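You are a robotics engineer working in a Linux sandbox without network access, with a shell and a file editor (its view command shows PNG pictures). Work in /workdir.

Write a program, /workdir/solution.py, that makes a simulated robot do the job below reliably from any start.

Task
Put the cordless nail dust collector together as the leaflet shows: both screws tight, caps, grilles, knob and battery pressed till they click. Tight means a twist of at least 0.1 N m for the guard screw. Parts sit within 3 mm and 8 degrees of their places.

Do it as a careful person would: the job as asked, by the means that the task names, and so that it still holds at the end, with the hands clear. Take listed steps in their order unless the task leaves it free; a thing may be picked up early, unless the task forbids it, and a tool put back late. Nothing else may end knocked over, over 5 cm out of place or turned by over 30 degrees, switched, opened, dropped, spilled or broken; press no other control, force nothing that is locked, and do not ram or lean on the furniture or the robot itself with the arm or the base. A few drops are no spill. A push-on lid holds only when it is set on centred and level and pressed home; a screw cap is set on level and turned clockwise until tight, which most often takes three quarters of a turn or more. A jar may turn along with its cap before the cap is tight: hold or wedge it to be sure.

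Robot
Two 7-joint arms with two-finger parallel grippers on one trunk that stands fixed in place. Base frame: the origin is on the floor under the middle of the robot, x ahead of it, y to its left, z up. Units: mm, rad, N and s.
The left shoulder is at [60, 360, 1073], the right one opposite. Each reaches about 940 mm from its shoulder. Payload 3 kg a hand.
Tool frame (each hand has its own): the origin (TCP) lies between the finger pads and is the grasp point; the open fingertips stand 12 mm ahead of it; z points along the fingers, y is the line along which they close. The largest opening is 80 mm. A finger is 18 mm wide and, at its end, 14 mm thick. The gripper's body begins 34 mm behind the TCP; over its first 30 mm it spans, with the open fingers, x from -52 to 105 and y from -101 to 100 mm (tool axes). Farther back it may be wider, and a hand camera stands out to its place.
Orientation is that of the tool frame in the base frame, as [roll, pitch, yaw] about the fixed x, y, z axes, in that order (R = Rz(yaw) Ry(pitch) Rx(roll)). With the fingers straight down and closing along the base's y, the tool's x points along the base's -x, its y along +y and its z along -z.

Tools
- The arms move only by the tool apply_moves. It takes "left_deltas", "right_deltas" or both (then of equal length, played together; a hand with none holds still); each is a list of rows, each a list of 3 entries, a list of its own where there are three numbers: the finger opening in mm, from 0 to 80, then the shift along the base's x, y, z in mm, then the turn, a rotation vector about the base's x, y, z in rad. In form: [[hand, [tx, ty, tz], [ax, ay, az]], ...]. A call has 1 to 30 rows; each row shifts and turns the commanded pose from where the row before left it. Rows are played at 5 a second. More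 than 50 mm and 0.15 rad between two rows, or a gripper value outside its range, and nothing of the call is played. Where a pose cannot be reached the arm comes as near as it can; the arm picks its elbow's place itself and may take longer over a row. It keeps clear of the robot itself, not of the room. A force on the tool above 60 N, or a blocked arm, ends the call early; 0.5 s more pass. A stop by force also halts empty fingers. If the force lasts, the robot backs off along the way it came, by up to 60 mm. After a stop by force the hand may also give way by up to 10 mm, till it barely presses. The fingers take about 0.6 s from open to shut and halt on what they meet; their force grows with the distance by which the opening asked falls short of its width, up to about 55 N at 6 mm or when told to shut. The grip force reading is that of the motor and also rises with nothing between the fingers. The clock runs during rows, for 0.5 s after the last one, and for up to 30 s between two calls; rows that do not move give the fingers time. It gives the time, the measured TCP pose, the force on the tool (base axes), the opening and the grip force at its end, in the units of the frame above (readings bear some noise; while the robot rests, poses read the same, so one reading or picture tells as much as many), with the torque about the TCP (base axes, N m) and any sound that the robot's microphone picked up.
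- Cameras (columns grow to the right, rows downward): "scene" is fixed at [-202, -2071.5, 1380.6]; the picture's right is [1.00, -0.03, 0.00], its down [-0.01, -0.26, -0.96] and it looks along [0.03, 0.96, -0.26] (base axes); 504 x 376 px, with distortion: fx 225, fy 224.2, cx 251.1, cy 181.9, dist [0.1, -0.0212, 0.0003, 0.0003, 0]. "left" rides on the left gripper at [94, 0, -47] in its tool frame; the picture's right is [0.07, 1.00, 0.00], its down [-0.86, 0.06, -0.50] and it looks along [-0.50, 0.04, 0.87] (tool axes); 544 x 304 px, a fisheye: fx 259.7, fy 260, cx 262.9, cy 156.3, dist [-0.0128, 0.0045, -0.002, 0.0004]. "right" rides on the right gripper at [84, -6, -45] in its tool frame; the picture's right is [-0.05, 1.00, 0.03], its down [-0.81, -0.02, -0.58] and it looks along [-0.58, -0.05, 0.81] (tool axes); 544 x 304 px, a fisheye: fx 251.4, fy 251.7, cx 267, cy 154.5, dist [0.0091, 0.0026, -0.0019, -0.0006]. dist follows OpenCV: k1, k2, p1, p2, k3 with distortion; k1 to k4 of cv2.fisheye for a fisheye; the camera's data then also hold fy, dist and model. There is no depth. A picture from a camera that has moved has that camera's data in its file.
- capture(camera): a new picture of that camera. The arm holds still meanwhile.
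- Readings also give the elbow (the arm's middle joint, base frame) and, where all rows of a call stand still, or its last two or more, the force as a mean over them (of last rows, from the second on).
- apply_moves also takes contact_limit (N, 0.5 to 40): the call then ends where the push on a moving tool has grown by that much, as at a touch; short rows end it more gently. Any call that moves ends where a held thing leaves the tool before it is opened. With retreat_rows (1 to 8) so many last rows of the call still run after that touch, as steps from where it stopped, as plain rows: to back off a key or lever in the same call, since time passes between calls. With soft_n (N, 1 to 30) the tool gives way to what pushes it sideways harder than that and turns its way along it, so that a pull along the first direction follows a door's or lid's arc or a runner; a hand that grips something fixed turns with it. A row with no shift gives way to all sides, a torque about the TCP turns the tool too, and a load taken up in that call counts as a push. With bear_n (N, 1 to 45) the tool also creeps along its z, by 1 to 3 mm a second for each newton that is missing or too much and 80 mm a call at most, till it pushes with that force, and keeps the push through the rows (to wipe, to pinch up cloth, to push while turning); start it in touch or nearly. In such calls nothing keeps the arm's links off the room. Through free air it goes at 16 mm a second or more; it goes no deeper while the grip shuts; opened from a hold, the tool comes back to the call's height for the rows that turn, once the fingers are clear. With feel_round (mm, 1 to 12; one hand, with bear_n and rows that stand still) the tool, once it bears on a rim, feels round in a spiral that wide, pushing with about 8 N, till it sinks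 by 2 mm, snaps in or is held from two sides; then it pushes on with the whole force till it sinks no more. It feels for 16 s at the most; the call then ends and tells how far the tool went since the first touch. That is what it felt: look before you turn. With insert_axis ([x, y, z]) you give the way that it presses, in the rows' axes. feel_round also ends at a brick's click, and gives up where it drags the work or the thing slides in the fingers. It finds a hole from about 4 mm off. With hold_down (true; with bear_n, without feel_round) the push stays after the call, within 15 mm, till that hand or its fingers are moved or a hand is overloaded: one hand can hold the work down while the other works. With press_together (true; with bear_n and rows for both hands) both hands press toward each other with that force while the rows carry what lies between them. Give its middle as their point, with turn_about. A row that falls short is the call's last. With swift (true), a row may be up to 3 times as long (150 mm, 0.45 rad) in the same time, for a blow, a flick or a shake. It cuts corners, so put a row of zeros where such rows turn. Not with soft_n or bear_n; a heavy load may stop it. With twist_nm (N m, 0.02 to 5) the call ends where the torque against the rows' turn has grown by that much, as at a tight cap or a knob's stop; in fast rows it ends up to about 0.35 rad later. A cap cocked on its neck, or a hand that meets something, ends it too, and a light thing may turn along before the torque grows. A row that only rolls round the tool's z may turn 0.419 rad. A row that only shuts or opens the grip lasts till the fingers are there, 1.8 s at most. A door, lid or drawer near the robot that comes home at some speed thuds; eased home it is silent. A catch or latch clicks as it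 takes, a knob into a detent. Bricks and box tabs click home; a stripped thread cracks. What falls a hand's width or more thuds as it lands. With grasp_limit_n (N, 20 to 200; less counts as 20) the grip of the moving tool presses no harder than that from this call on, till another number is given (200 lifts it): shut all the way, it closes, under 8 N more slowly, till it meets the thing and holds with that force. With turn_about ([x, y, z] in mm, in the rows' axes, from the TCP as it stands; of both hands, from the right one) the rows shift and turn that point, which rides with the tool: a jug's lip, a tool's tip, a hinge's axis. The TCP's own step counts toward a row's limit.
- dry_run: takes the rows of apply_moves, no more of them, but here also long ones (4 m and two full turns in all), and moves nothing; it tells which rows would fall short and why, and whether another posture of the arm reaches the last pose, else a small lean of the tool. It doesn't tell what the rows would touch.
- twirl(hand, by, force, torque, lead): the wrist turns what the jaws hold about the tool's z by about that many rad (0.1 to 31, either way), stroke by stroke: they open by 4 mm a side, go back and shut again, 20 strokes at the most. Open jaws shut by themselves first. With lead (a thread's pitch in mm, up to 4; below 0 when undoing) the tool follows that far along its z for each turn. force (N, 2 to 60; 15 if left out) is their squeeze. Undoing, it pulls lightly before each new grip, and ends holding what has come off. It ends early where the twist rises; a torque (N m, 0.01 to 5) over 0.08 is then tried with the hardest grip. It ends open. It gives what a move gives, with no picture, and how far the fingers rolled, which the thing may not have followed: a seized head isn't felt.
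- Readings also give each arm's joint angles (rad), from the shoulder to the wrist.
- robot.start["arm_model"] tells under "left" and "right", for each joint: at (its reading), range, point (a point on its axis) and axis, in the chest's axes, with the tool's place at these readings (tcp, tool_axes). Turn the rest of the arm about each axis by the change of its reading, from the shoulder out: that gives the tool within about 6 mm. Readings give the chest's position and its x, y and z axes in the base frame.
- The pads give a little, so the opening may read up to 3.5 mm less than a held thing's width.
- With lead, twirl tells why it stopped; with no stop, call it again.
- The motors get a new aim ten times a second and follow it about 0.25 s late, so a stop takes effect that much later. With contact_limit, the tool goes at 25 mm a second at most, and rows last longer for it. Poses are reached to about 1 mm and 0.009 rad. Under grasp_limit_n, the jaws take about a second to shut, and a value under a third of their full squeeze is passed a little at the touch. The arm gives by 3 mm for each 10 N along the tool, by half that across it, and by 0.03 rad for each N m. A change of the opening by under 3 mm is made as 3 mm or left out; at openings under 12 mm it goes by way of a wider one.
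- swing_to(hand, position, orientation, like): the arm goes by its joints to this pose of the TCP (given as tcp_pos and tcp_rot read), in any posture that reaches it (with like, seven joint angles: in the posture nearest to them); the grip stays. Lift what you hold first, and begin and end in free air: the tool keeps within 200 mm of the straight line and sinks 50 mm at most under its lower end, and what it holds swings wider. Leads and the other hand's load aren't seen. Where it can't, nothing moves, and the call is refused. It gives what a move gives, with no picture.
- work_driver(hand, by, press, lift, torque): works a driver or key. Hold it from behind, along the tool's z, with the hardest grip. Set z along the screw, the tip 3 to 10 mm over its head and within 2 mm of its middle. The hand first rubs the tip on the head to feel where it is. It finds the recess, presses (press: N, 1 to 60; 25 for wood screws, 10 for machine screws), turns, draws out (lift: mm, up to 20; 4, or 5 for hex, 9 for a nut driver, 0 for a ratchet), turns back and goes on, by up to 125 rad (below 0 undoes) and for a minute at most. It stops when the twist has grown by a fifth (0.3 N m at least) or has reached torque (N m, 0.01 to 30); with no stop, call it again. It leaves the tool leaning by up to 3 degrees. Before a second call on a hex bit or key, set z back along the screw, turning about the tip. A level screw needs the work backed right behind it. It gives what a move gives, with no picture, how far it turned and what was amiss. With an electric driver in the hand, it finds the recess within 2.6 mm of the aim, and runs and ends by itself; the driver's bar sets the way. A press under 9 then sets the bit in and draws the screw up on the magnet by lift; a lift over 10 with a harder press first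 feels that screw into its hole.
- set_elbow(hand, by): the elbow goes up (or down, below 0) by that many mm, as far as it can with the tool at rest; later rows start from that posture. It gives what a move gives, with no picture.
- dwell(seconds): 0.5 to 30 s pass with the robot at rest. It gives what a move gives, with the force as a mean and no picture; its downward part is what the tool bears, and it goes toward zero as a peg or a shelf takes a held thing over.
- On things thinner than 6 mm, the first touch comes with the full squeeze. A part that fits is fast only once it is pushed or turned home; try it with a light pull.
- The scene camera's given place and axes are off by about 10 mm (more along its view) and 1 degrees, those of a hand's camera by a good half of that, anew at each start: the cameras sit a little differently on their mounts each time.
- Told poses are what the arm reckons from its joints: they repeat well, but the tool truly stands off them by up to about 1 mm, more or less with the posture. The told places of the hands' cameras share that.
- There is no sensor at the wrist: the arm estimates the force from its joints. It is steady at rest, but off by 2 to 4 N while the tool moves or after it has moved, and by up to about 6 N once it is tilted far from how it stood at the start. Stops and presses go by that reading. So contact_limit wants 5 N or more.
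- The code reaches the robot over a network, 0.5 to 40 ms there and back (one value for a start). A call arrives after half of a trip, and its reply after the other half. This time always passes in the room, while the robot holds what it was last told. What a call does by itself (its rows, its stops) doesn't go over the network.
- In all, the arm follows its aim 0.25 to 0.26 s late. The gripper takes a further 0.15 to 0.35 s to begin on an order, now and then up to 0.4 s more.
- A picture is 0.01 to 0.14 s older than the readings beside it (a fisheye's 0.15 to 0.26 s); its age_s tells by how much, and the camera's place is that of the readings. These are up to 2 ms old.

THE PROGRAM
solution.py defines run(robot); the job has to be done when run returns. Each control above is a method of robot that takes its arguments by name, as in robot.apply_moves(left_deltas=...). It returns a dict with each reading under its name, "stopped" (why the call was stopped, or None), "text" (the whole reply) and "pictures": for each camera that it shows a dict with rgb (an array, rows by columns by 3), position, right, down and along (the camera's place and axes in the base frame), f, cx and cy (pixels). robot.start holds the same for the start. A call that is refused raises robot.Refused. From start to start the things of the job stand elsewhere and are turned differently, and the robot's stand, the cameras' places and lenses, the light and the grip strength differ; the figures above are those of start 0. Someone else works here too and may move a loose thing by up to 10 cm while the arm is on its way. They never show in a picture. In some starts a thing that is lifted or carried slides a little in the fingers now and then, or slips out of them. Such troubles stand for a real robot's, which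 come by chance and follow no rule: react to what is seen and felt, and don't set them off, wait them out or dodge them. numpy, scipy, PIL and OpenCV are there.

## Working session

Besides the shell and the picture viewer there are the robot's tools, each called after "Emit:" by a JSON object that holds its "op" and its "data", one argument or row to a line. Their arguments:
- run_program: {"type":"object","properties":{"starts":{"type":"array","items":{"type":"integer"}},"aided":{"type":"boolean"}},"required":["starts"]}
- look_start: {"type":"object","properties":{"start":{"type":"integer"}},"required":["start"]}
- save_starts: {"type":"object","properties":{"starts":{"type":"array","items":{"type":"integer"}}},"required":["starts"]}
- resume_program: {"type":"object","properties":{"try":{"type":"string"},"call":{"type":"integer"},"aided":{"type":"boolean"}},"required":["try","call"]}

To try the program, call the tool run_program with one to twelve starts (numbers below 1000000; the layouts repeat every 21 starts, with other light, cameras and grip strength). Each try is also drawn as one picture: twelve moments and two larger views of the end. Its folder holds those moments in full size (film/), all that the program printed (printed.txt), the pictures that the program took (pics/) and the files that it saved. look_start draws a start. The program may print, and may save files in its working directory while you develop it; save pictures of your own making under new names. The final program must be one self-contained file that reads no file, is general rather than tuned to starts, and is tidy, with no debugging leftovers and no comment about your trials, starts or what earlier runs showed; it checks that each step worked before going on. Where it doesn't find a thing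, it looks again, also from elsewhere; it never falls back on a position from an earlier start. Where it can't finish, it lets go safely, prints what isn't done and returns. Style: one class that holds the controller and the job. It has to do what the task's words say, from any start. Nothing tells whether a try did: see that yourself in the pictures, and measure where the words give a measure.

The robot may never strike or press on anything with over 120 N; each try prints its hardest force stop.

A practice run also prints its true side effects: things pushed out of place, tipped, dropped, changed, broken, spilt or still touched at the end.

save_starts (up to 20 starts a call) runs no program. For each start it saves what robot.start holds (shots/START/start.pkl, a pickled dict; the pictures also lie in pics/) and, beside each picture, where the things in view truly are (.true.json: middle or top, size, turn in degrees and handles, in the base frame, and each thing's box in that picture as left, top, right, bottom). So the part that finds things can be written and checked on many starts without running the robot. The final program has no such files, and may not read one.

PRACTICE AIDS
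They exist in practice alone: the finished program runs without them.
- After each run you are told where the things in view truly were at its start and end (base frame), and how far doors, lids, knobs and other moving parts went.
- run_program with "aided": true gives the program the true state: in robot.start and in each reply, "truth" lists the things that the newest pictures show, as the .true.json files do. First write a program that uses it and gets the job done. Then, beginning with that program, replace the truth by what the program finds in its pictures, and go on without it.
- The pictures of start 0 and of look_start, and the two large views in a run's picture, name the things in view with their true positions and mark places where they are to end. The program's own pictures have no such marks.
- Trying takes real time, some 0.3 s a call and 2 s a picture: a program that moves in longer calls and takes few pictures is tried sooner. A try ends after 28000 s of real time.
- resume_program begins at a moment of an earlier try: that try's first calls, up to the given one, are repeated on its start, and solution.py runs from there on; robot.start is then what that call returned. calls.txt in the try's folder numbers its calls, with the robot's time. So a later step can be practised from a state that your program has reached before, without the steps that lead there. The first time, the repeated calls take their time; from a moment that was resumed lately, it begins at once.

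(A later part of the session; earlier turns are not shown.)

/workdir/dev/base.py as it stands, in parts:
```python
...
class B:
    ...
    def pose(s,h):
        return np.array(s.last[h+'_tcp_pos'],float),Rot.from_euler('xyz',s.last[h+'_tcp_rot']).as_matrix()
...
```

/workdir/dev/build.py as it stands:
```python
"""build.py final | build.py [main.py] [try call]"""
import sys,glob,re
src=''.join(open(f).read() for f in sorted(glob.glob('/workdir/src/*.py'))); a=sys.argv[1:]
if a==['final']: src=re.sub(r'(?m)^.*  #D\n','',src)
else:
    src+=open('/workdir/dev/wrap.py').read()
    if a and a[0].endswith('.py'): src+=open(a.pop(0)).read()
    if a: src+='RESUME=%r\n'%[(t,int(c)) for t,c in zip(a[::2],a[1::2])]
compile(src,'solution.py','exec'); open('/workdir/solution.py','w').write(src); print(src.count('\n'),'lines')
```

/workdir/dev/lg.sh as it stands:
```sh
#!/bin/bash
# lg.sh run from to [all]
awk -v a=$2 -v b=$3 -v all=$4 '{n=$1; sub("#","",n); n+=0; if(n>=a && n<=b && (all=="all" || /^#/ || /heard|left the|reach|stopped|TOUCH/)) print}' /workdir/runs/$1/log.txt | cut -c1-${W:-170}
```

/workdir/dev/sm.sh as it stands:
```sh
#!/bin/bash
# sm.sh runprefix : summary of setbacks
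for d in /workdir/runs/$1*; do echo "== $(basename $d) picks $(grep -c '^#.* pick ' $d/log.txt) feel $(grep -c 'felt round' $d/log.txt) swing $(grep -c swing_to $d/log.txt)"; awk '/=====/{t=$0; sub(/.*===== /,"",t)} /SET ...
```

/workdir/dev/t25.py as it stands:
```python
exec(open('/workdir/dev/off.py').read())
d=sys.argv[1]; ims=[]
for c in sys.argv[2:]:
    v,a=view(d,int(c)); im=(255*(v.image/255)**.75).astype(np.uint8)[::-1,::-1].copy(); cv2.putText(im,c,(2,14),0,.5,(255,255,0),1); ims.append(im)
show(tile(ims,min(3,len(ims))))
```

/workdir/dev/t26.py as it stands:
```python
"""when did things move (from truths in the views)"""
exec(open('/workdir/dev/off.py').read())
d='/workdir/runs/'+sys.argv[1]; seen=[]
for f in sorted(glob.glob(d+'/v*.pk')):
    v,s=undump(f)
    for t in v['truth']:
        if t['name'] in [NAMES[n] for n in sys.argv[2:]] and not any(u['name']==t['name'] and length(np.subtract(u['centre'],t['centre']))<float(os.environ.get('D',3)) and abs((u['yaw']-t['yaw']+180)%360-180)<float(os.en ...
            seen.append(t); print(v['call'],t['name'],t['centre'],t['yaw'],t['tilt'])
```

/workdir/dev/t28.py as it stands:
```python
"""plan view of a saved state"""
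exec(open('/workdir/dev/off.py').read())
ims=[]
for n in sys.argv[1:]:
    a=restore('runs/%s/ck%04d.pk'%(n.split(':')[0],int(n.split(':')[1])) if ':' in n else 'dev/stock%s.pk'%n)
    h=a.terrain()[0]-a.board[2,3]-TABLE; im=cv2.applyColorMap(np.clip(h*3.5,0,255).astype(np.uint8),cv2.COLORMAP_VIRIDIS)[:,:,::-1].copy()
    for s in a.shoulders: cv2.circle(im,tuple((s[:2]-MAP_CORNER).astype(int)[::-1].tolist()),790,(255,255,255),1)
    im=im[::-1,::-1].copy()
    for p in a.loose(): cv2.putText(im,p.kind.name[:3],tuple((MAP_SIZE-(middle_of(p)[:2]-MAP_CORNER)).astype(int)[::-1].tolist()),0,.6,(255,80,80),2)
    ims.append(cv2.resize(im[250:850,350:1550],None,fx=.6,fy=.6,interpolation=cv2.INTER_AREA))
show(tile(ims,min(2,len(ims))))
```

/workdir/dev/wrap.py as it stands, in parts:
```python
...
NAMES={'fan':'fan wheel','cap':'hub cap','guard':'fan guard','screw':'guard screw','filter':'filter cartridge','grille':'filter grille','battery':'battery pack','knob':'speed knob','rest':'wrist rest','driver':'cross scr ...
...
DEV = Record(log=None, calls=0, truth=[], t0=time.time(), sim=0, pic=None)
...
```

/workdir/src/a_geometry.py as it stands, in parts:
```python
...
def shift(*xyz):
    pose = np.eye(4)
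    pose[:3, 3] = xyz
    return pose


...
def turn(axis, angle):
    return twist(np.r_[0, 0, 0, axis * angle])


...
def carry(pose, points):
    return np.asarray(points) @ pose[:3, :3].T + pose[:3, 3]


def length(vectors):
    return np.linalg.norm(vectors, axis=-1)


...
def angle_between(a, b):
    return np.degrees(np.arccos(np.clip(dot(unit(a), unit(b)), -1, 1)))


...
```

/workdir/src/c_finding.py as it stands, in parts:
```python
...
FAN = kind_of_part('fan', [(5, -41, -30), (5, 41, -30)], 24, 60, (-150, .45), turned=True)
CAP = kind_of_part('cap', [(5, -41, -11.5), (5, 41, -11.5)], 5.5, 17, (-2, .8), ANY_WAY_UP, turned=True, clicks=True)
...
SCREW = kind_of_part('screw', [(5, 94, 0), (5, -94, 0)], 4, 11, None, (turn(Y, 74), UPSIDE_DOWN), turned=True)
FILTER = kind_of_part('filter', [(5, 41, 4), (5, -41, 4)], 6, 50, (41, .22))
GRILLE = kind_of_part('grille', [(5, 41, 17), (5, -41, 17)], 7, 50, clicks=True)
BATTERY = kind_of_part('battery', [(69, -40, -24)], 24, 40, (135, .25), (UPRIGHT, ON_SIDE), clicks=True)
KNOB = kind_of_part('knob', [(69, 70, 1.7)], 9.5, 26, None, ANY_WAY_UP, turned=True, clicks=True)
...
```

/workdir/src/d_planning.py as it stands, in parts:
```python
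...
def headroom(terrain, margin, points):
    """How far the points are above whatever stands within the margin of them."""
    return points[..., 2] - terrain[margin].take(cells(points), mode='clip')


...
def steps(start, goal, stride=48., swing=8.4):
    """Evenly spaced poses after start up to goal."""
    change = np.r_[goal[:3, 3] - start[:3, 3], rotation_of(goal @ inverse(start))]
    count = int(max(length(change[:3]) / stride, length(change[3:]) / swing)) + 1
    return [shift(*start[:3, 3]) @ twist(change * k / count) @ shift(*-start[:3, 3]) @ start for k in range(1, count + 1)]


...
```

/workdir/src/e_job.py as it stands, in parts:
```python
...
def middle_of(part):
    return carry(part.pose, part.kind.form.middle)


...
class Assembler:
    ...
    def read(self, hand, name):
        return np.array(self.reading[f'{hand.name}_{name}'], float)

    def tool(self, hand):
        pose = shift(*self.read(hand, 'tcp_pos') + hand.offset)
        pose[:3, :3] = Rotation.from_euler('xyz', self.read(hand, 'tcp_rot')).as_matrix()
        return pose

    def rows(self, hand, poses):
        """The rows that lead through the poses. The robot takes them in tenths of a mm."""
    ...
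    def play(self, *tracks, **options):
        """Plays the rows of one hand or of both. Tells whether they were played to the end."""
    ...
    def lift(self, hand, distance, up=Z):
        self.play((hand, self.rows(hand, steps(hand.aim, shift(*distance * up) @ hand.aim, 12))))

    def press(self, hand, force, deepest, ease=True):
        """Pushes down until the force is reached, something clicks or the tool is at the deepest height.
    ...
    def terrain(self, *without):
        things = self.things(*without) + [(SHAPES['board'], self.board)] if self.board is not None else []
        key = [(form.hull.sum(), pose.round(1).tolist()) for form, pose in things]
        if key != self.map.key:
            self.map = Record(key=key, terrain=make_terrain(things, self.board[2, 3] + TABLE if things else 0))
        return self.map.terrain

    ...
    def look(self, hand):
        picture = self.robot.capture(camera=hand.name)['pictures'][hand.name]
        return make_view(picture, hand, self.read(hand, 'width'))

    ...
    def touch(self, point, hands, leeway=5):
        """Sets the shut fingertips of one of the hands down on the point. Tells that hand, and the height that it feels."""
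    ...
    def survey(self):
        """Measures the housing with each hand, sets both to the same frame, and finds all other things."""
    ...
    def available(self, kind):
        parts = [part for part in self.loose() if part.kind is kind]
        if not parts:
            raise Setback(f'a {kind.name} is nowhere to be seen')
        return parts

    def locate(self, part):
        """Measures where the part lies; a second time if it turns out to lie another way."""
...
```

Emit:
{"op": "run_program", "data": {
  "starts": [42,1,3,5,8,9,10,11,12,14,15,20],
  "aided": true
}}

```text
start 42: the program did not end by itself; ended at 79 s after 34 calls; force stops 0; side effects: none; picture: runs/043_start42/film.png
truly, at the start (base frame, mm): fan guard middle [845.0, 90.0, 743.0], turned -101.0 degrees; fan wheel middle [699.0, 218.0, 740.0], turned 81.0 degrees; filter cartridge middle [784.0, -404.0, 741.0], turned -28.0 degrees; fan wheel middle [740.0, 46.0, 740.0], turned 20.0 degrees; filter cartridge middle [692.0, -511.0, 741.0], turned 131.0 degrees; wrist rest middle [563.0, 171.0, 736.0], turned -103.0 degrees; hub cap middle [604.0, 52.0, 736.0], turned 11.0 degrees; filter grille middle [790.0, -662.0, 735.0], turned -99.0 degrees; hub cap middle [590.0, -63.0, 736.0], turned 50.0 degrees; guard screw middle [776.0, -599.0, 735.0], turned -29.0 degrees; filter grille middle [693.0, -635.0, 736.0], turned -125.0 degrees; speed knob middle [760.0, -548.0, 739.0], turned 26.0 degrees; battery pack middle [573.0, -247.0, 741.0], turned 74.0 degrees; cross screwdriver middle [589.0, -491.0, 746.0], turned -94.0 degrees; dust collector housing middle [730.0, -211.0, 757.0], turned -94.0 degrees; dust collector board middle [725.0, -210.0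, 733.0], turned -94.0 degrees
truly, at the end (base frame, mm): fan guard middle [845.0, 90.0, 743.0], turned -101.0 degrees; fan wheel middle [699.0, 218.0, 740.0], turned 81.0 degrees; filter cartridge middle [784.0, -404.0, 741.0], turned -28.0 degrees; fan wheel middle [740.0, 46.0, 740.0], turned 20.0 degrees; filter cartridge middle [692.0, -511.0, 741.0], turned 131.0 degrees; wrist rest middle [563.0, 171.0, 736.0], turned -103.0 degrees; hub cap middle [604.0, 52.0, 736.0], turned 11.0 degrees; guard screw middle [833.0, -327.0, 735.0], turned 128.0 degrees; filter grille middle [790.0, -662.0, 735.0], turned -99.0 degrees; hub cap middle [590.0, -63.0, 736.0], turned 50.0 degrees; filter grille middle [693.0, -635.0, 736.0], turned -125.0 degrees; speed knob middle [760.0, -548.0, 739.0], turned 26.0 degrees; battery pack middle [573.0, -247.0, 741.0], turned 74.0 degrees; dust collector housing middle [730.0, -211.0, 757.0], turned -94.0 degrees; dust collector board middle [725.0, -210.0, 733.0], turned -94.0 degrees; dust collector leaflet middle [1001.0, -231.0, 851.0], turned -94.0 degrees

start 1: the program ran to its end; ended at 1320 s after 705 calls; force stops 0; side effects: none; picture: runs/043_start1/film.png
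truly, at the start (base frame, mm): fan guard middle [860.0, 271.0, 750.0], turned -123.0 degrees; fan wheel middle [556.0, 253.0, 747.0], turned 111.0 degrees; filter cartridge middle [757.0, -220.0, 748.0], turned -153.0 degrees; fan wheel middle [683.0, 238.0, 747.0], turned -47.0 degrees; filter cartridge middle [855.0, -329.0, 748.0], turned -129.0 degrees; wrist rest middle [607.0, 134.0, 755.0], turned -14.0 degrees; hub cap middle [846.0, 79.0, 743.0], turned -95.0 degrees; guard screw middle [602.0, -141.0, 743.0], turned -53.0 degrees; filter grille middle [824.0, -488.0, 742.0], turned -156.0 degrees; hub cap middle [692.0, 327.0, 743.0], turned 121.0 degrees; guard screw middle [525.0, -63.0, 730.0], turned -62.0 degrees; filter grille middle [700.0, -453.0, 744.0], turned 2.0 degrees; speed knob middle [668.0, -312.0, 746.0], turned -41.0 degrees; battery pack middle [841.0, -163.0, 748.0], turned -99.0 degrees; dust collector housing middle [717.0, -41.0, 765.0], turned -89.0 degrees; dust collector board middle [712.0, -41.0, 740.0], turned -89.0 degrees
truly, at the end (base frame, mm): fan guard middle [722.0, -41.0, 792.0], turned -89.0 degrees; filter cartridge middle [722.0, -82.0, 794.0], turned -89.0 degrees; filter cartridge middle [722.0, 0.0, 794.0], turned -89.0 degrees; wrist rest middle [650.0, -42.0, 788.0], turned -89.0 degrees; filter grille middle [722.0, -82.0, 803.0], turned -89.0 degrees; guard screw middle [720.0, 54.0, 781.0], turned 160.0 degrees; filter grille middle [722.0, 0.0, 803.0], turned -90.0 degrees; speed knob middle [784.0, 30.0, 789.0], turned -58.0 degrees; battery pack middle [786.0, -80.0, 779.0], turned 91.0 degrees; cross screwdriver middle [600.0, -333.0, 754.0], turned -89.0 degrees
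sim 1320 real 2052 cpu 237 calls 705

start 3: the program ran to its end; ended at 773 s after 329 calls; force stops 1, the hardest at 60 N; side effects: none; picture: runs/043_start3/film.png
truly, at the start (base frame, mm): fan guard middle [829.0, 135.0, 749.0], turned 89.0 degrees; fan wheel middle [708.0, 255.0, 746.0], turned -27.0 degrees; filter cartridge middle [816.0, -457.0, 747.0], turned -66.0 degrees; fan wheel middle [731.0, 170.0, 746.0], turned 7.0 degrees; filter cartridge middle [670.0, -454.0, 747.0], turned -174.0 degrees; wrist rest middle [623.0, 182.0, 756.0], turned 125.0 degrees; hub cap middle [582.0, 73.0, 742.0], turned -62.0 degrees; filter grille middle [888.0, -542.0, 743.0], turned -93.0 degrees; hub cap middle [635.0, -303.0, 742.0], turned -128.0 degrees; guard screw middle [584.0, -81.0, 742.0], turned -7.0 degrees; filter grille middle [808.0, -337.0, 743.0], turned -125.0 degrees; speed knob middle [583.0, -50.0, 745.0], turned -144.0 degrees; battery pack middle [588.0, -261.0, 747.0], turned 166.0 degrees; cross screwdriver middle [611.0, -434.0, 753.0], turned -90.0 degrees; dust collector housing middle [731.0, -144.0, 764.0], turned -90.0 degrees; dust collector board middle [726.0, -144.0, 739.0], turned -90.0 degrees
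truly, at the end (base frame, mm): fan guard middle [691.0, -146.0, 791.0], turned 90.0 degrees; fan wheel middle [690.0, -105.0, 758.0], turned -22.0 degrees; filter cartridge middle [772.0, -457.0, 747.0], turned -66.0 degrees; fan wheel middle [690.0, -187.0, 758.0], turned -161.0 degrees; filter cartridge middle [625.0, -455.0, 747.0], turned -174.0 degrees; wrist rest middle [576.0, 181.0, 756.0], turned 125.0 degrees; hub cap middle [690.0, -105.0, 773.0], turned -62.0 degrees; guard screw middle [818.0, -102.0, 741.0], turned -10.0 degrees; filter grille middle [845.0, -542.0, 743.0], turned -93.0 degrees; guard screw middle [691.0, -52.0, 780.0], turned 46.0 degrees; filter grille middle [763.0, -336.0, 743.0], turned -125.0 degrees; speed knob middle [536.0, -51.0, 745.0], turned -143.0 degrees; battery pack middle [542.0, -262.0, 747.0], turned 166.0 degrees; dust collector leaflet middle [1039.0, -195.0, 858.0], turned -90.0 degrees; dust collector housing middle [685.0, -146.0, 764.0], turned -90.0 degrees; dust collector board middle [679.0, -145.0, 739.0], turned -90.0 degrees
HALT no hand can get at it
sim 773 real 1175 cpu 202 calls 329

start 5: the program did not end by itself; ended at 24 s after 15 calls; force stops 0; side effects: none; picture: runs/043_start5/film.png
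truly, at the start (base frame, mm): fan guard middle [858.0, 258.0, 752.0], turned -177.0 degrees; fan wheel middle [678.0, 312.0, 749.0], turned -41.0 degrees; filter cartridge middle [851.0, -279.0, 750.0], turned -143.0 degrees; fan wheel middle [721.0, 169.0, 749.0], turned -64.0 degrees; filter cartridge middle [884.0, -379.0, 750.0], turned -143.0 degrees; wrist rest middle [609.0, 205.0, 759.0], turned 128.0 degrees; hub cap middle [781.0, 90.0, 745.0], turned 175.0 degrees; filter grille middle [902.0, -491.0, 746.0], turned 89.0 degrees; hub cap middle [550.0, 219.0, 745.0], turned -138.0 degrees; filter grille middle [775.0, -459.0, 746.0], turned -37.0 degrees; speed knob middle [614.0, -189.0, 748.0], turned 161.0 degrees; battery pack middle [772.0, -341.0, 750.0], turned 138.0 degrees; cross screwdriver middle [651.0, -381.0, 756.0], turned -85.0 degrees; dust collector housing middle [745.0, -82.0, 767.0], turned -85.0 degrees; dust collector board middle [740.0, -82.0, 742.0], turned -85.0 degrees
truly, at the end (base frame, mm): fan guard middle [858.0, 258.0, 752.0], turned -177.0 degrees; fan wheel middle [678.0, 312.0, 749.0], turned -41.0 degrees; filter cartridge middle [851.0, -279.0, 750.0], turned -143.0 degrees; fan wheel middle [721.0, 169.0, 749.0], turned -64.0 degrees; filter cartridge middle [884.0, -379.0, 750.0], turned -143.0 degrees; wrist rest middle [609.0, 205.0, 759.0], turned 128.0 degrees; hub cap middle [781.0, 90.0, 745.0], turned 175.0 degrees; guard screw middle [816.0, -223.0, 745.0], turned 174.0 degrees; filter grille middle [902.0, -491.0, 746.0], turned 89.0 degrees; hub cap middle [550.0, 219.0, 745.0], turned -138.0 degrees; guard screw middle [872.0, -117.0, 745.0], turned -2.0 degrees; filter grille middle [775.0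, -459.0, 746.0], turned -37.0 degrees; speed knob middle [614.0, -189.0, 748.0], turned 161.0 degrees; battery pack middle [772.0, -341.0, 750.0], turned 138.0 degrees; cross screwdriver middle [651.0, -381.0, 756.0], turned -85.0 degrees; dust collector leaflet middle [1027.0, -96.0, 861.0], turned -84.0 degrees

start 8: the program ran to its end; ended at 1354 s after 730 calls; force stops 0; side effects: none; picture: runs/043_start8/film.png
truly, at the start (base frame, mm): fan guard middle [826.0, 236.0, 745.0], turned 95.0 degrees; fan wheel middle [723.0, 353.0, 742.0], turned -59.0 degrees; filter cartridge middle [780.0, -247.0, 743.0], turned 6.0 degrees; fan wheel middle [682.0, 198.0, 742.0], turned 34.0 degrees; filter cartridge middle [910.0, -347.0, 739.0], turned 8.0 degrees; wrist rest middle [611.0, 241.0, 751.0], turned 91.0 degrees; hub cap middle [791.0, 86.0, 738.0], turned -168.0 degrees; guard screw middle [672.0, -345.0, 737.0], turned -158.0 degrees; filter grille middle [873.0, -478.0, 738.0], turned -146.0 degrees; hub cap middle [660.0, 274.0, 738.0], turned 22.0 degrees; guard screw middle [702.0, -377.0, 737.0], turned -43.0 degrees; filter grille middle [730.0, -501.0, 738.0], turned -170.0 degrees; battery pack middle [784.0, -357.0, 743.0], turned -84.0 degrees; dust collector housing middle [729.0, -67.0, 759.0], turned -89.0 degrees; cross screwdriver middle [616.0, -359.0, 748.0], turned -89.0 degrees; dust collector board middle [724.0, -67.0, 735.0], turned -89.0 degrees
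truly, at the end (base frame, mm): fan guard middle [732.0, -64.0, 787.0], turned 91.0 degrees; filter cartridge middle [732.0, -23.0, 789.0], turned -89.0 degrees; filter cartridge middle [733.0, -105.0, 789.0], turned 91.0 degrees; wrist rest middle [661.0, -66.0, 782.0], turned 91.0 degrees; filter grille middle [733.0, -105.0, 797.0], turned 91.0 degrees; guard screw middle [730.0, 30.0, 775.0], turned 45.0 degrees; filter grille middle [732.0, -23.0, 797.0], turned 91.0 degrees; speed knob middle [794.0, 8.0, 784.0], turned 68.0 degrees; battery pack middle [797.0, -102.0, 774.0], turned -89.0 degrees; cross screwdriver middle [621.0, -363.0, 748.0], turned -88.0 degrees
sim 1354 real 2153 cpu 244 calls 730

start 9: the program ran to its end; ended at 1332 s after 720 calls; force stops 0; side effects: none; picture: runs/043_start9/film.png
truly, at the start (base frame, mm): fan guard middle [807.0, 122.0, 743.0], turned -90.0 degrees; fan wheel middle [703.0, 270.0, 740.0], turned 74.0 degrees; filter cartridge middle [859.0, -461.0, 741.0], turned 149.0 degrees; fan wheel middle [691.0, 91.0, 740.0], turned 136.0 degrees; filter cartridge middle [733.0, -447.0, 741.0], turned -17.0 degrees; wrist rest middle [569.0, 173.0, 747.0], turned 71.0 degrees; hub cap middle [646.0, 43.0, 736.0], turned 74.0 degrees; filter grille middle [820.0, -599.0, 737.0], turned 34.0 degrees; hub cap middle [592.0, 37.0, 736.0], turned 137.0 degrees; guard screw middle [683.0, -453.0, 735.0], turned -56.0 degrees; filter grille middle [714.0, -605.0, 736.0], turned 126.0 degrees; speed knob middle [596.0, -138.0, 739.0], turned -24.0 degrees; battery pack middle [586.0, -262.0, 741.0], turned 177.0 degrees; cross screwdriver middle [597.0, -449.0, 747.0], turned -91.0 degrees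; dust collector housing middle [719.0, -161.0, 758.0], turned -91.0 degrees; dust collector board middle [714.0, -161.0, 733.0], turned -91.0 degrees
truly, at the end (base frame, mm): fan guard middle [725.0, -161.0, 785.0], turned -91.0 degrees; filter cartridge middle [725.0, -202.0, 787.0], turned -91.0 degrees; filter cartridge middle [725.0, -120.0, 787.0], turned 89.0 degrees; wrist rest middle [654.0, -160.0, 781.0], turned 89.0 degrees; guard screw middle [725.0, -67.0, 774.0], turned 84.0 degrees; filter grille middle [725.0, -202.0, 795.0], turned -90.0 degrees; filter grille middle [725.0, -120.0, 795.0], turned 89.0 degrees; speed knob middle [789.0, -92.0, 782.0], turned 28.0 degrees; battery pack middle [788.0, -202.0, 772.0], turned -90.0 degrees; cross screwdriver middle [597.0, -452.0, 747.0], turned -91.0 degrees
sim 1332 real 2053 cpu 238 calls 720

start 10: the program ran to its end; ended at 1196 s after 648 calls; force stops 0; side effects: none; picture: runs/043_start10/film.png
truly, at the start (base frame, mm): fan guard middle [864.0, 234.0, 748.0], turned -2.0 degrees; fan wheel middle [589.0, 34.0, 745.0], turned -23.0 degrees; filter cartridge middle [838.0, -265.0, 745.0], turned -94.0 degrees; fan wheel middle [567.0, 305.0, 745.0], turned 55.0 degrees; filter cartridge middle [689.0, -484.0, 745.0], turned -94.0 degrees; wrist rest middle [691.0, 294.0, 753.0], turned 52.0 degrees; hub cap middle [617.0, 124.0, 741.0], turned 72.0 degrees; filter grille middle [871.0, -483.0, 741.0], turned 105.0 degrees; hub cap middle [767.0, 87.0, 741.0], turned -16.0 degrees; guard screw middle [599.0, -121.0, 740.0], turned -99.0 degrees; filter grille middle [581.0, -184.0, 741.0], turned -81.0 degrees; speed knob middle [740.0, -288.0, 744.0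], turned 114.0 degrees; battery pack middle [691.0, -383.0, 746.0], turned 0.0 degrees; cross screwdriver middle [633.0, -382.0, 751.0], turned -88.0 degrees; dust collector housing middle [744.0, -89.0, 762.0], turned -88.0 degrees; dust collector board middle [739.0, -89.0, 738.0], turned -88.0 degrees
truly, at the end (base frame, mm): fan guard middle [747.0, -90.0, 790.0], turned 92.0 degrees; filter cartridge middle [747.0, -49.0, 791.0], turned -88.0 degrees; filter cartridge middle [749.0, -131.0, 791.0], turned -88.0 degrees; wrist rest middle [676.0, -92.0, 785.0], turned 92.0 degrees; filter grille middle [749.0, -131.0, 800.0], turned 92.0 degrees; guard screw middle [744.0, 5.0, 778.0], turned 32.0 degrees; filter grille middle [747.0, -49.0, 800.0], turned 92.0 degrees; speed knob middle [809.0, -17.0, 787.0], turned 139.0 degrees; battery pack middle [812.0, -127.0, 777.0], turned 92.0 degrees; cross screwdriver middle [633.0, -384.0, 751.0], turned -88.0 degrees
sim 1196 real 1950 cpu 171 calls 648

start 11: the program ran to its end; ended at 881 s after 366 calls; force stops 0; side effects: dx battery on the floor; dx board hangs over the edge; picture: runs/043_start11/film.png
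truly, at the start (base frame, mm): fan guard middle [918.0, 192.0, 754.0], turned 143.0 degrees; fan wheel middle [733.0, 252.0, 751.0], turned -33.0 degrees; filter cartridge middle [840.0, -296.0, 751.0], turned -98.0 degrees; fan wheel middle [628.0, 31.0, 751.0], turned 160.0 degrees; filter cartridge middle [765.0, -408.0, 751.0], turned 130.0 degrees; wrist rest middle [617.0, 195.0, 757.0], turned 75.0 degrees; hub cap middle [809.0, 65.0, 747.0], turned 40.0 degrees; guard screw middle [599.0, -45.0, 746.0], turned 128.0 degrees; filter grille middle [795.0, -503.0, 747.0], turned -99.0 degrees; hub cap middle [748.0, 46.0, 747.0], turned -79.0 degrees; guard screw middle [764.0, -312.0, 746.0], turned 156.0 degrees; filter grille middle [705.0, -499.0, 747.0], turned 155.0 degrees; speed knob middle [590.0, -241.0, 750.0], turned 142.0 degrees; battery pack middle [610.0, -151.0, 752.0], turned 100.0 degrees; cross screwdriver middle [601.0, -382.0, 757.0], turned -96.0 degrees; dust collector housing middle [749.0, -105.0, 768.0], turned -96.0 degrees
truly, at the end (base frame, mm): fan guard middle [590.0, -114.0, 796.0], turned 103.0 degrees; fan wheel middle [580.0, -74.0, 763.0], turned 11.0 degrees; filter cartridge middle [757.0, -287.0, 751.0], turned -98.0 degrees; fan wheel middle [600.0, -154.0, 763.0], turned 116.0 degrees; filter cartridge middle [682.0, -399.0, 751.0], turned 130.0 degrees; wrist rest middle [533.0, 204.0, 757.0], turned 75.0 degrees; hub cap middle [580.0, -74.0, 777.0], turned 81.0 degrees; guard screw middle [567.0, -22.0, 784.0], turned 84.0 degrees; filter grille middle [714.0, -494.0, 747.0], turned -98.0 degrees; hub cap middle [599.0, -154.0, 777.0], turned 13.0 degrees; guard screw middle [612.0, -205.0, 784.0], turned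 29.0 degrees; filter grille middle [623.0, -491.0, 747.0], turned 156.0 degrees; speed knob middle [506.0, -233.0, 750.0], turned 143.0 degrees; battery pack middle [442.0, -135.0, 20.0], turned -48.0 degrees; dust collector housing middle [585.0, -115.0, 768.0], turned -76.0 degrees; dust collector board middle [657.0, -97.0, 744.0], turned -95.0 degrees
HALT the grip missed
sim 881 real 1599 cpu 380 calls 366

start 12: the program ran to its end; ended at 1263 s after 673 calls; force stops 0; side effects: none; picture: runs/043_start12/film.png
truly, at the start (base frame, mm): fan guard middle [897.0, 218.0, 744.0], turned 104.0 degrees; fan wheel middle [730.0, 268.0, 741.0], turned -149.0 degrees; filter cartridge middle [807.0, -326.0, 742.0], turned -155.0 degrees; fan wheel middle [713.0, 149.0, 741.0], turned -138.0 degrees; filter cartridge middle [884.0, -413.0, 742.0], turned -175.0 degrees; wrist rest middle [632.0, 195.0, 750.0], turned 90.0 degrees; hub cap middle [594.0, -22.0, 737.0], turned -176.0 degrees; guard screw middle [597.0, -236.0, 736.0], turned -169.0 degrees; filter grille middle [832.0, -544.0, 737.0], turned 120.0 degrees; hub cap middle [587.0, 199.0, 737.0], turned -120.0 degrees; guard screw middle [697.0, -582.0, 724.0], turned 106.0 degrees; filter grille middle [746.0, -474.0, 737.0], turned -83.0 degrees; speed knob middle [594.0, -103.0, 740.0], turned -89.0 degrees; battery pack middle [714.0, -394.0, 742.0], turned -14.0 degrees; cross screwdriver middle [625.0, -405.0, 747.0], turned -90.0 degrees; dust collector housing middle [744.0, -114.0, 758.0], turned -90.0 degrees
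truly, at the end (base frame, mm): fan guard middle [745.0, -112.0, 786.0], turned 89.0 degrees; filter cartridge middle [744.0, -154.0, 788.0], turned -91.0 degrees; filter cartridge middle [745.0, -72.0, 788.0], turned -91.0 degrees; wrist rest middle [674.0, -112.0, 781.0], turned 90.0 degrees; guard screw middle [746.0, -18.0, 774.0], turned 30.0 degrees; filter grille middle [745.0, -72.0, 796.0], turned 89.0 degrees; filter grille middle [744.0, -154.0, 796.0], turned -90.0 degrees; speed knob middle [809.0, -42.0, 783.0], turned -58.0 degrees; battery pack middle [809.0, -152.0, 773.0], turned 90.0 degrees; cross screwdriver middle [628.0, -405.0, 747.0], turned -90.0 degrees
sim 1263 real 2020 cpu 185 calls 673

start 14: the program ran to its end; ended at 1362 s after 623 calls; force stops 0; side effects: dx board hangs over the edge; picture: runs/043_start14/film.png
truly, at the start (base frame, mm): fan guard middle [856.0, 222.0, 745.0], turned 94.0 degrees; fan wheel middle [713.0, 308.0, 742.0], turned 117.0 degrees; filter cartridge middle [863.0, -275.0, 742.0], turned -179.0 degrees; fan wheel middle [724.0, 213.0, 742.0], turned 133.0 degrees; filter cartridge middle [901.0, -369.0, 742.0], turned -69.0 degrees; wrist rest middle [637.0, 229.0, 751.0], turned 94.0 degrees; hub cap middle [762.0, 368.0, 738.0], turned -87.0 degrees; guard screw middle [665.0, -228.0, 737.0], turned -130.0 degrees; filter grille middle [881.0, -464.0, 738.0], turned -152.0 degrees; hub cap middle [598.0, 121.0, 738.0], turned 67.0 degrees; guard screw middle [630.0, -182.0, 737.0], turned -1.0 degrees; filter grille middle [785.0, -251.0, 738.0], turned -174.0 degrees; speed knob middle [727.0, -338.0, 741.0], turned -173.0 degrees; battery pack middle [612.0, -65.0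, 743.0], turned 63.0 degrees; cross screwdriver middle [674.0, -370.0, 748.0], turned -86.0 degrees; dust collector housing middle [771.0, -71.0, 759.0], turned -86.0 degrees
truly, at the end (base frame, mm): fan guard middle [689.0, -78.0, 787.0], turned 93.0 degrees; filter cartridge middle [688.0, -37.0, 788.0], turned -87.0 degrees; filter cartridge middle [692.0, -119.0, 788.0], turned -88.0 degrees; wrist rest middle [553.0, 223.0, 751.0], turned 94.0 degrees; guard screw middle [694.0, -172.0, 775.0], turned -146.0 degrees; filter grille middle [688.0, -37.0, 797.0], turned 93.0 degrees; guard screw middle [684.0, 16.0, 775.0], turned 46.0 degrees; filter grille middle [700.0, -258.0, 738.0], turned -174.0 degrees; speed knob middle [642.0, -345.0, 741.0], turned -173.0 degrees; battery pack middle [528.0, -71.0, 743.0], turned 63.0 degrees; dust collector housing middle [684.0, -78.0, 759.0], turned -87.0 degrees; dust collector board middle [680.0, -79.0, 735.0], turned -86.0 degrees; cross screwdriver middle [590.0, -378.0, 748.0], turned -86.0 degrees; dust collector leaflet middle [1082.0, 12.0, 853.0], turned -79.0 degrees
HALT no hand can get at it
sim 1362 real 2120 cpu 394 calls 623

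start 15: the program ran to its end; ended at 736 s after 327 calls; force stops 0; side effects: dx board hangs over the edge; picture: runs/043_start15/film.png
truly, at the start (base frame, mm): fan guard middle [825.0, 268.0, 734.0], turned -79.0 degrees; fan wheel middle [663.0, 389.0, 731.0], turned 34.0 degrees; filter cartridge middle [795.0, -214.0, 732.0], turned 26.0 degrees; fan wheel middle [702.0, 248.0, 731.0], turned -161.0 degrees; filter cartridge middle [915.0, -323.0, 732.0], turned 177.0 degrees; wrist rest middle [593.0, 45.0, 739.0], turned 97.0 degrees; hub cap middle [661.0, 127.0, 727.0], turned 137.0 degrees; filter grille middle [928.0, -434.0, 728.0], turned -60.0 degrees; hub cap middle [880.0, 124.0, 727.0], turned -89.0 degrees; filter grille middle [805.0, -474.0, 726.0], turned 155.0 degrees; speed knob middle [744.0, -327.0, 730.0], turned 144.0 degrees; battery pack middle [817.0, -297.0, 745.0], turned 104.0 degrees; cross screwdriver middle [678.0, -328.0, 738.0], turned -85.0 degrees; dust collector housing middle [770.0, -28.0, 749.0], turned -85.0 degrees; dust collector board middle [765.0, -29.0, 724.0], turned -85.0 degrees
truly, at the end (base frame, mm): fan guard middle [685.0, -37.0, 776.0], turned -85.0 degrees; fan wheel middle [681.0, 4.0, 743.0], turned 36.0 degrees; filter cartridge middle [706.0, -223.0, 732.0], turned 26.0 degrees; fan wheel middle [688.0, -78.0, 743.0], turned -126.0 degrees; filter cartridge middle [826.0, -332.0, 732.0], turned 177.0 degrees; wrist rest middle [503.0, 37.0, 739.0], turned 97.0 degrees; guard screw middle [624.0, -260.0, 727.0], turned -120.0 degrees; filter grille middle [839.0, -442.0, 728.0], turned -60.0 degrees; hub cap middle [681.0, 4.0, 758.0], turned -85.0 degrees;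 guard screw middle [676.0, 57.0, 765.0], turned 59.0 degrees; filter grille middle [717.0, -483.0, 726.0], turned 157.0 degrees; speed knob middle [655.0, -336.0, 730.0], turned 144.0 degrees; battery pack middle [727.0, -306.0, 745.0], turned 104.0 degrees; cross screwdriver middle [587.0, -337.0, 738.0], turned -84.0 degrees; dust collector housing middle [680.0, -37.0, 749.0], turned -85.0 degrees; dust collector board middle [675.0, -38.0, 724.0], turned -85.0 degrees
HALT no hand can get at it
sim 736 real 1214 cpu 257 calls 327

start 20: the program ran to its end; ended at 1355 s after 726 calls; force stops 0; side effects: none; picture: runs/043_start20/film.png
truly, at the start (base frame, mm): fan guard middle [846.0, 268.0, 749.0], turned -95.0 degrees; fan wheel middle [722.0, 360.0, 746.0], turned 143.0 degrees; filter cartridge middle [861.0, -244.0, 747.0], turned -84.0 degrees; fan wheel middle [672.0, 190.0, 746.0], turned 52.0 degrees; filter cartridge middle [847.0, -347.0, 747.0], turned 42.0 degrees; wrist rest middle [609.0, 49.0, 754.0], turned 86.0 degrees; hub cap middle [560.0, 42.0, 730.0], turned -137.0 degrees; filter grille middle [832.0, -479.0, 743.0], turned 142.0 degrees; hub cap middle [537.0, 244.0, 730.0], turned 78.0 degrees; guard screw middle [553.0, -34.0, 729.0], turned -156.0 degrees; filter grille middle [727.0, -453.0, 743.0], turned 162.0 degrees; speed knob middle [876.0, -121.0, 745.0], turned -24.0 degrees; battery pack middle [736.0, -344.0, 747.0], turned -78.0 degrees; dust collector housing middle [746.0, -53.0, 764.0], turned -87.0 degrees; cross screwdriver middle [642.0, -349.0, 752.0], turned -87.0 degrees; dust collector board middle [741.0, -53.0, 739.0], turned -87.0 degrees
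truly, at the end (base frame, mm): fan guard middle [749.0, -52.0, 791.0], turned -87.0 degrees; filter cartridge middle [748.0, -11.0, 793.0], turned -87.0 degrees; filter cartridge middle [752.0, -93.0, 793.0], turned 92.0 degrees; wrist rest middle [678.0, -55.0, 787.0], turned 93.0 degrees; guard screw middle [754.0, -146.0, 780.0], turned -106.0 degrees; filter grille middle [752.0, -93.0, 801.0], turned 93.0 degrees; hub cap middle [747.0, -11.0, 772.0], turned -111.0 degrees; guard screw middle [745.0, 42.0, 780.0], turned 57.0 degrees; filter grille middle [748.0, -11.0, 801.0], turned 93.0 degrees; speed knob middle [810.0, 21.0, 788.0], turned -95.0 degrees; battery pack middle [815.0, -89.0, 778.0], turned 92.0 degrees; cross screwdriver middle [649.0, -351.0, 752.0], turned -87.0 degrees
sim 1356 real 2135 cpu 203 calls 726
```

```bash
cd /workdir; dev/sm.sh 043 | cut -c1-170
```

```text
== 043_start1 picks 20 feel 2 swing 1
[fit grille 2] #516 SETBACK it is no longer there
== 043_start10 picks 16 feel 1 swing 2
== 043_start11 picks 8 feel 2 swing 0
[fit screw 2]   290 r n2 t626/1133 [ 659.6 -191.9  802.2] w0.0/0 grasp=20 heard: thud, thud
[fit screw 2] #295 SETBACK it is not in its hole
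[fit screw 2] #317 SETBACK the housing is not where it was
[fit screw 2] #366 SETBACK the grip missed
== 043_start12 picks 18 feel 2 swing 1
== 043_start14 picks 14 feel 1 swing 3
[fit filter 1] #381 SETBACK it slipped out of the fingers
[fit filter 2] #448 SETBACK it slipped out of the fingers
[fit filter 2] #480 SETBACK it slipped out of the fingers
[fit grille 2] #569 SETBACK no hand can get at it
[fit grille 2] #595 SETBACK no hand can get at it
[fit grille 2] #623 SETBACK no hand can get at it
== 043_start15 picks 7 feel 0 swing 1
[fit screw 2] #265 SETBACK no hand can get at it
[fit screw 2] #295 SETBACK no hand can get at it
[fit screw 2] #327 SETBACK no hand can get at it
== 043_start20 picks 22 feel 1 swing 2
== 043_start3 picks 7 feel 0 swing 1
[fit screw 2] #263 SETBACK no hand can get at it
[fit screw 2] #295 SETBACK no hand can get at it
[fit screw 2] #329 SETBACK no hand can get at it
== 043_start42 picks 0 feel 0 swing 0
== 043_start5 picks 0 feel 0 swing 0
== 043_start8 picks 19 feel 2 swing 3
[fit cap 2] #165 SETBACK it slipped out of the fingers
[fit screw 2]   313 r n24 t646/1100 [ 618.3 -340.6  797.9] w19.1/0 right hand out of reach, approached as far as the arm can: row 20 (row 20: joint 1, 3, 7 at its e
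== 043_start9 picks 19 feel 3 swing 2
[fit guard 1] #156 SETBACK it slipped out of the fingers
[fit battery 1] #582 SETBACK it slipped out of the fingers
```

```bash
cd /workdir
free -m; cat /sys/fs/cgroup/memory.max /sys/fs/cgroup/memory.events 2>/dev/null | tr '\n' ' '; cat runs/043_start42/printed.txt runs/043_start5/printed.txt | head -5; df -h /workdir | tail -1; W=260 dev/lg.sh 043_start11 280 291 all
```

```text
               total        used        free      shared  buff/cache   available
Mem:            3984         366        2923          13         926        3618
Swap:              0           0           0
/dev/vda        252G  4.7G   77G   6% /
  280 r n2 t604/1076 [ 660.1 -191.4  803.9] F [ 1. -3. -1.] M-0.01 w17.5/0 
  281 r n12 t607/1082 [ 659.4 -191.6  803.9] F [ 3. -3. -0.] M0.02 w17.3/0 
  282 r n2 t609/1086 [ 659.5 -190.5  803.6] F [2. 1. 0.] M0.00 w9.2/34 grasp=20 
  283 r n12 t612/1096 [ 660.3 -191.2  802.9] F [ 2. -1. -0.] M-0.10 w9.2/34 
  284 r n2 t613/1098 [ 659.4 -191.5  802.7] F [ 0. -2.  0.] M-0.13 w17.1/0 
  285 r n12 t616/1105 [ 659.6 -192.   802.9] F [ 2.  0. -1.] M-0.01 w17.1/0 
  286 r n2 t618/1108 [ 659.8 -190.7  803.1] F [3. 1. 0.] M-0.02 w9.4/17 grasp=20 
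  287 r n12 t620/1118 [ 660.4 -191.7  802.3] F [5. 1. 0.] M0.03 w9.4/18 
  288 r n2 t622/1120 [ 659.2 -191.8  802.3] F [ 3. -1.  1.] M-0.01 w17.3/0 
  289 r n12 t625/1131 [ 660.2 -190.7  803.7] F [4. 2. 1.] M-0.12 w17.5/0 
  290 r n2 t626/1133 [ 659.6 -191.9  802.2] F [ 0. -2.  0.] M0.03 w0.0/0 grasp=20 heard: thud, thud
  291 r n2 t628/1134 [ 659.6 -192.   802.2] F [ 0. -2. -0.] M0.05 w16.0/0 
```

```bash
cd /workdir && ls runs/043_start11/ | grep -v "\.pk"; ls runs/043_start11/film | tr '\n' ' '; sed -n 288,291p runs/043_start11/calls.txt | cut -c1-200; python3 dev/t26.py 043_start11 housing battery board | cut -c1-200; python3 dev/t25.py 043_start11 273 299 301; ls runs/043_start11/v02[6-9]* | tr '\n' ' '
```

```text
calls.txt
film
film.png
log.txt
pics
printed.txt
solution.py
00_0s.png 01_34s.png 02_67s.png 03_130s.png 04_164s.png 05_213s.png 06_269s.png 07_343s.png 08_426s.png 09_530s.png 10_663s.png 11_881s.png 288 621.7 s apply_moves
289 624.6 s apply_moves
290 626.3 s apply_moves
291 627.7 s apply_moves
3 battery pack [610.0, -151.0, 752.0] 100.0 90
3 dust collector housing [749.0, -105.0, 768.0] -96.0 0
3 dust collector board [744.0, -105.0, 744.0] -96.0 0
54 battery pack [524.0, -143.0, 752.0] 100.0 90
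54 dust collector housing [663.0, -97.0, 768.0] -95.0 0
54 dust collector board [657.0, -96.0, 744.0] -95.0 0
298 battery pack [442.0, -135.0, 20.0] -48.0 90
298 dust collector housing [585.0, -115.0, 768.0] -76.0 0
runs/043_start11/v0298.pk Traceback (most recent call last):
  File "/workdir/dev/t25.py", line 4, in <module>
    v,a=view(d,int(c)); im=(255*(v.image/255)**.75).astype(np.uint8)[::-1,::-1].copy(); cv2.putText(im,c,(2,14),0,.5,(255,255,0),1); ims.append(im)
        ~~~~^^^^^^^^^^
  File "<string>", line 7, in view
  File "<string>", line 1900, in undump
FileNotFoundError: [Errno 2] No such file or directory: '/workdir/runs/043_start11/v0273.pk'
```

```bash
cd /workdir && dmesg 2>/dev/null | grep -i "killed process" | cut -c1-150 | tail -2; for s in 3:262 15:264 14:560; do grep "^#" runs/043_start${s%:*}/log.txt | awk -v c=${s#*:} '{n=substr($1,2)+0} n>=c-8 && n<=c+10 || / draw |hemmed.*screw/' | grep -v housing | cut -c1-125 | uniq | tail -9; done; python3 dev/t28.py 043_start3:329 043_start15:327 043_start14:623
```

```text
#57 hemmed? screw 1.04 1.04
#259 proud 0.01
#259 ===== fit screw 2
#263 inspect 1.15 screw@[ 998. -339.  729.] err[ 179.8 -237.   -11.7] t74/74
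#263 draw 0 [1.1 7.4 7.5 8.1 8.4]
#263 plan screw inf left 0 direct <[1001. -354.  734.] [73. 14.] -79> <[ 689. -238.  803.] [-0. -0.] -0>
#263 SETBACK no hand can get at it
#295 draw 0 [1.1 7.5 7.6 8.2 8.4]
#329 draw 0 [0.1 6.7 7.1 7.8 8.4]
#56 hemmed? screw 5.70 5.70
#260 proud 0.12
#260 ===== fit screw 2
#265 inspect 0.79 screw@[ 623. -260.  726.] err[-0.6  0.1 -0.8] t74/74
#265 draw 0 [1.9 7.3 7.6]
#265 plan screw inf left 0 direct <[ 638. -255.  731.] [-23.  70.] 8> <[ 693. -130.  788.] [ 0. -0.] 5>
#265 SETBACK no hand can get at it
#295 draw 0 [1.9 7.4 7.5]
#327 draw 0 [1.9 7.4 7.6]
#558 seated 0.81 266 [-0.1  0.2  1.5 -0.2 -0.1 -0.1] grille@[687. -38. 797.] err[ 0.2 -1.1 -0.7] t0/0
#564 pressed -0.48 ['snap']
#565 ===== fit grille 2
#569 inspect 0.80 grille@[ 701. -259.  740.] err[ 0.9 -0.5  2.1] t0/0
#569 draw 0 [1.3 7.  7.1]
#569 plan grille inf left 0 direct <[ 701. -259.  750.] [-0. -0.] 96> <[ 691. -120.  812.] [ 0. -0.] 3>
#569 SETBACK no hand can get at it
#595 draw 0 [1.4 7.  7.1]
#623 draw 0 [1.4 7.  7.1]
```

View /workdir/v/a.png

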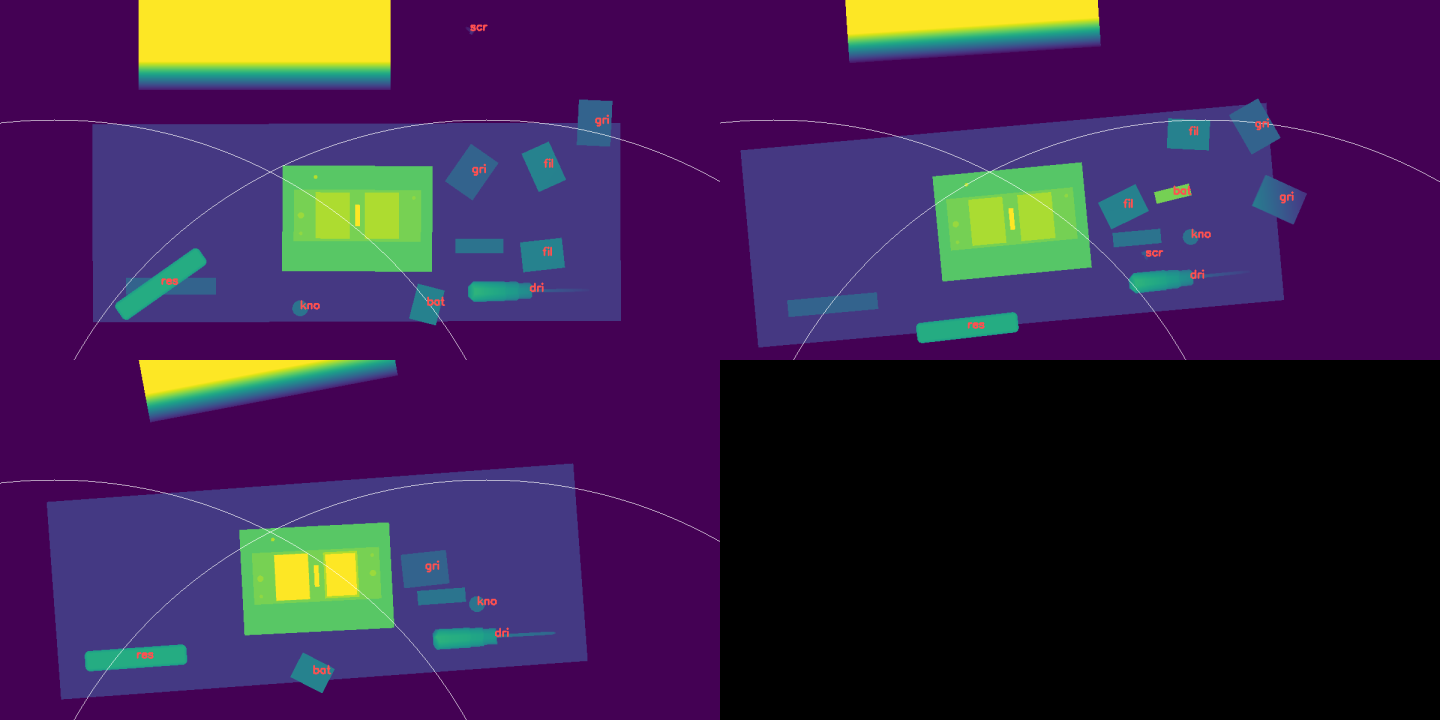

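```bash
cd /workdir && cat > dev/m_drag.py <<'E'
def MAIN(a):
    a.survey()
    for kind in (GRILLE,SCREW,CAP,KNOB,FILTER,BATTERY,FAN):
        p=min(a.available(kind),key=lambda p:abs(p.pose[0,3]-680)); a.locate(p)
        T=a.terrain(p); hull=carry(p.pose,kind.form.hull); top=hull[hull[:,2]>hull[:,2].max()-1].mean(0)
        ways=[turn(Z,t)[:3,0] for t in range(0,360,30)]
        w=max(ways,key=lambda w:sum(np.minimum(headroom(T,9,hull+w*d),0).mean()-.1*np.abs(headroom(T,0,hull+w*d)-headroom(T,0,hull)).mean() for d in (10,20,30,40)))
        def truth(): return min([t for t in DEV.truth if t['name']==NAMES[kind.name]],key=lambda t:length(middle_of(p)-t['centre']))
        t0=truth()
        try: hand,level=a.touch(top,a.hands)
        except Setback: continue
        a.press(hand,8,a.tool(hand)[2,3]-3,ease=False); f0=a.read(hand,'ft_force')
        a.play((hand,a.rows(hand,steps(hand.aim,shift(*25*w)@hand.aim,3))),contact_limit=20); f1=a.read(hand,'ft_force')
        a.lift(hand,30); a.look(hand); t1=truth(); d=np.subtract(t1['centre'],t0['centre'])
        print(kind.name,'along %.0f'%(d@w),d,t1['tilt'],f0,f1,'lean %.0f'%angle_between(hand.aim[:3,2],-Z)); p.pose=shift(*d)@p.pose
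E
python3 dev/build.py dev/m_drag.py; python3 dev/t25.py 043_start3 261 263
```

```text
1969 lines
```

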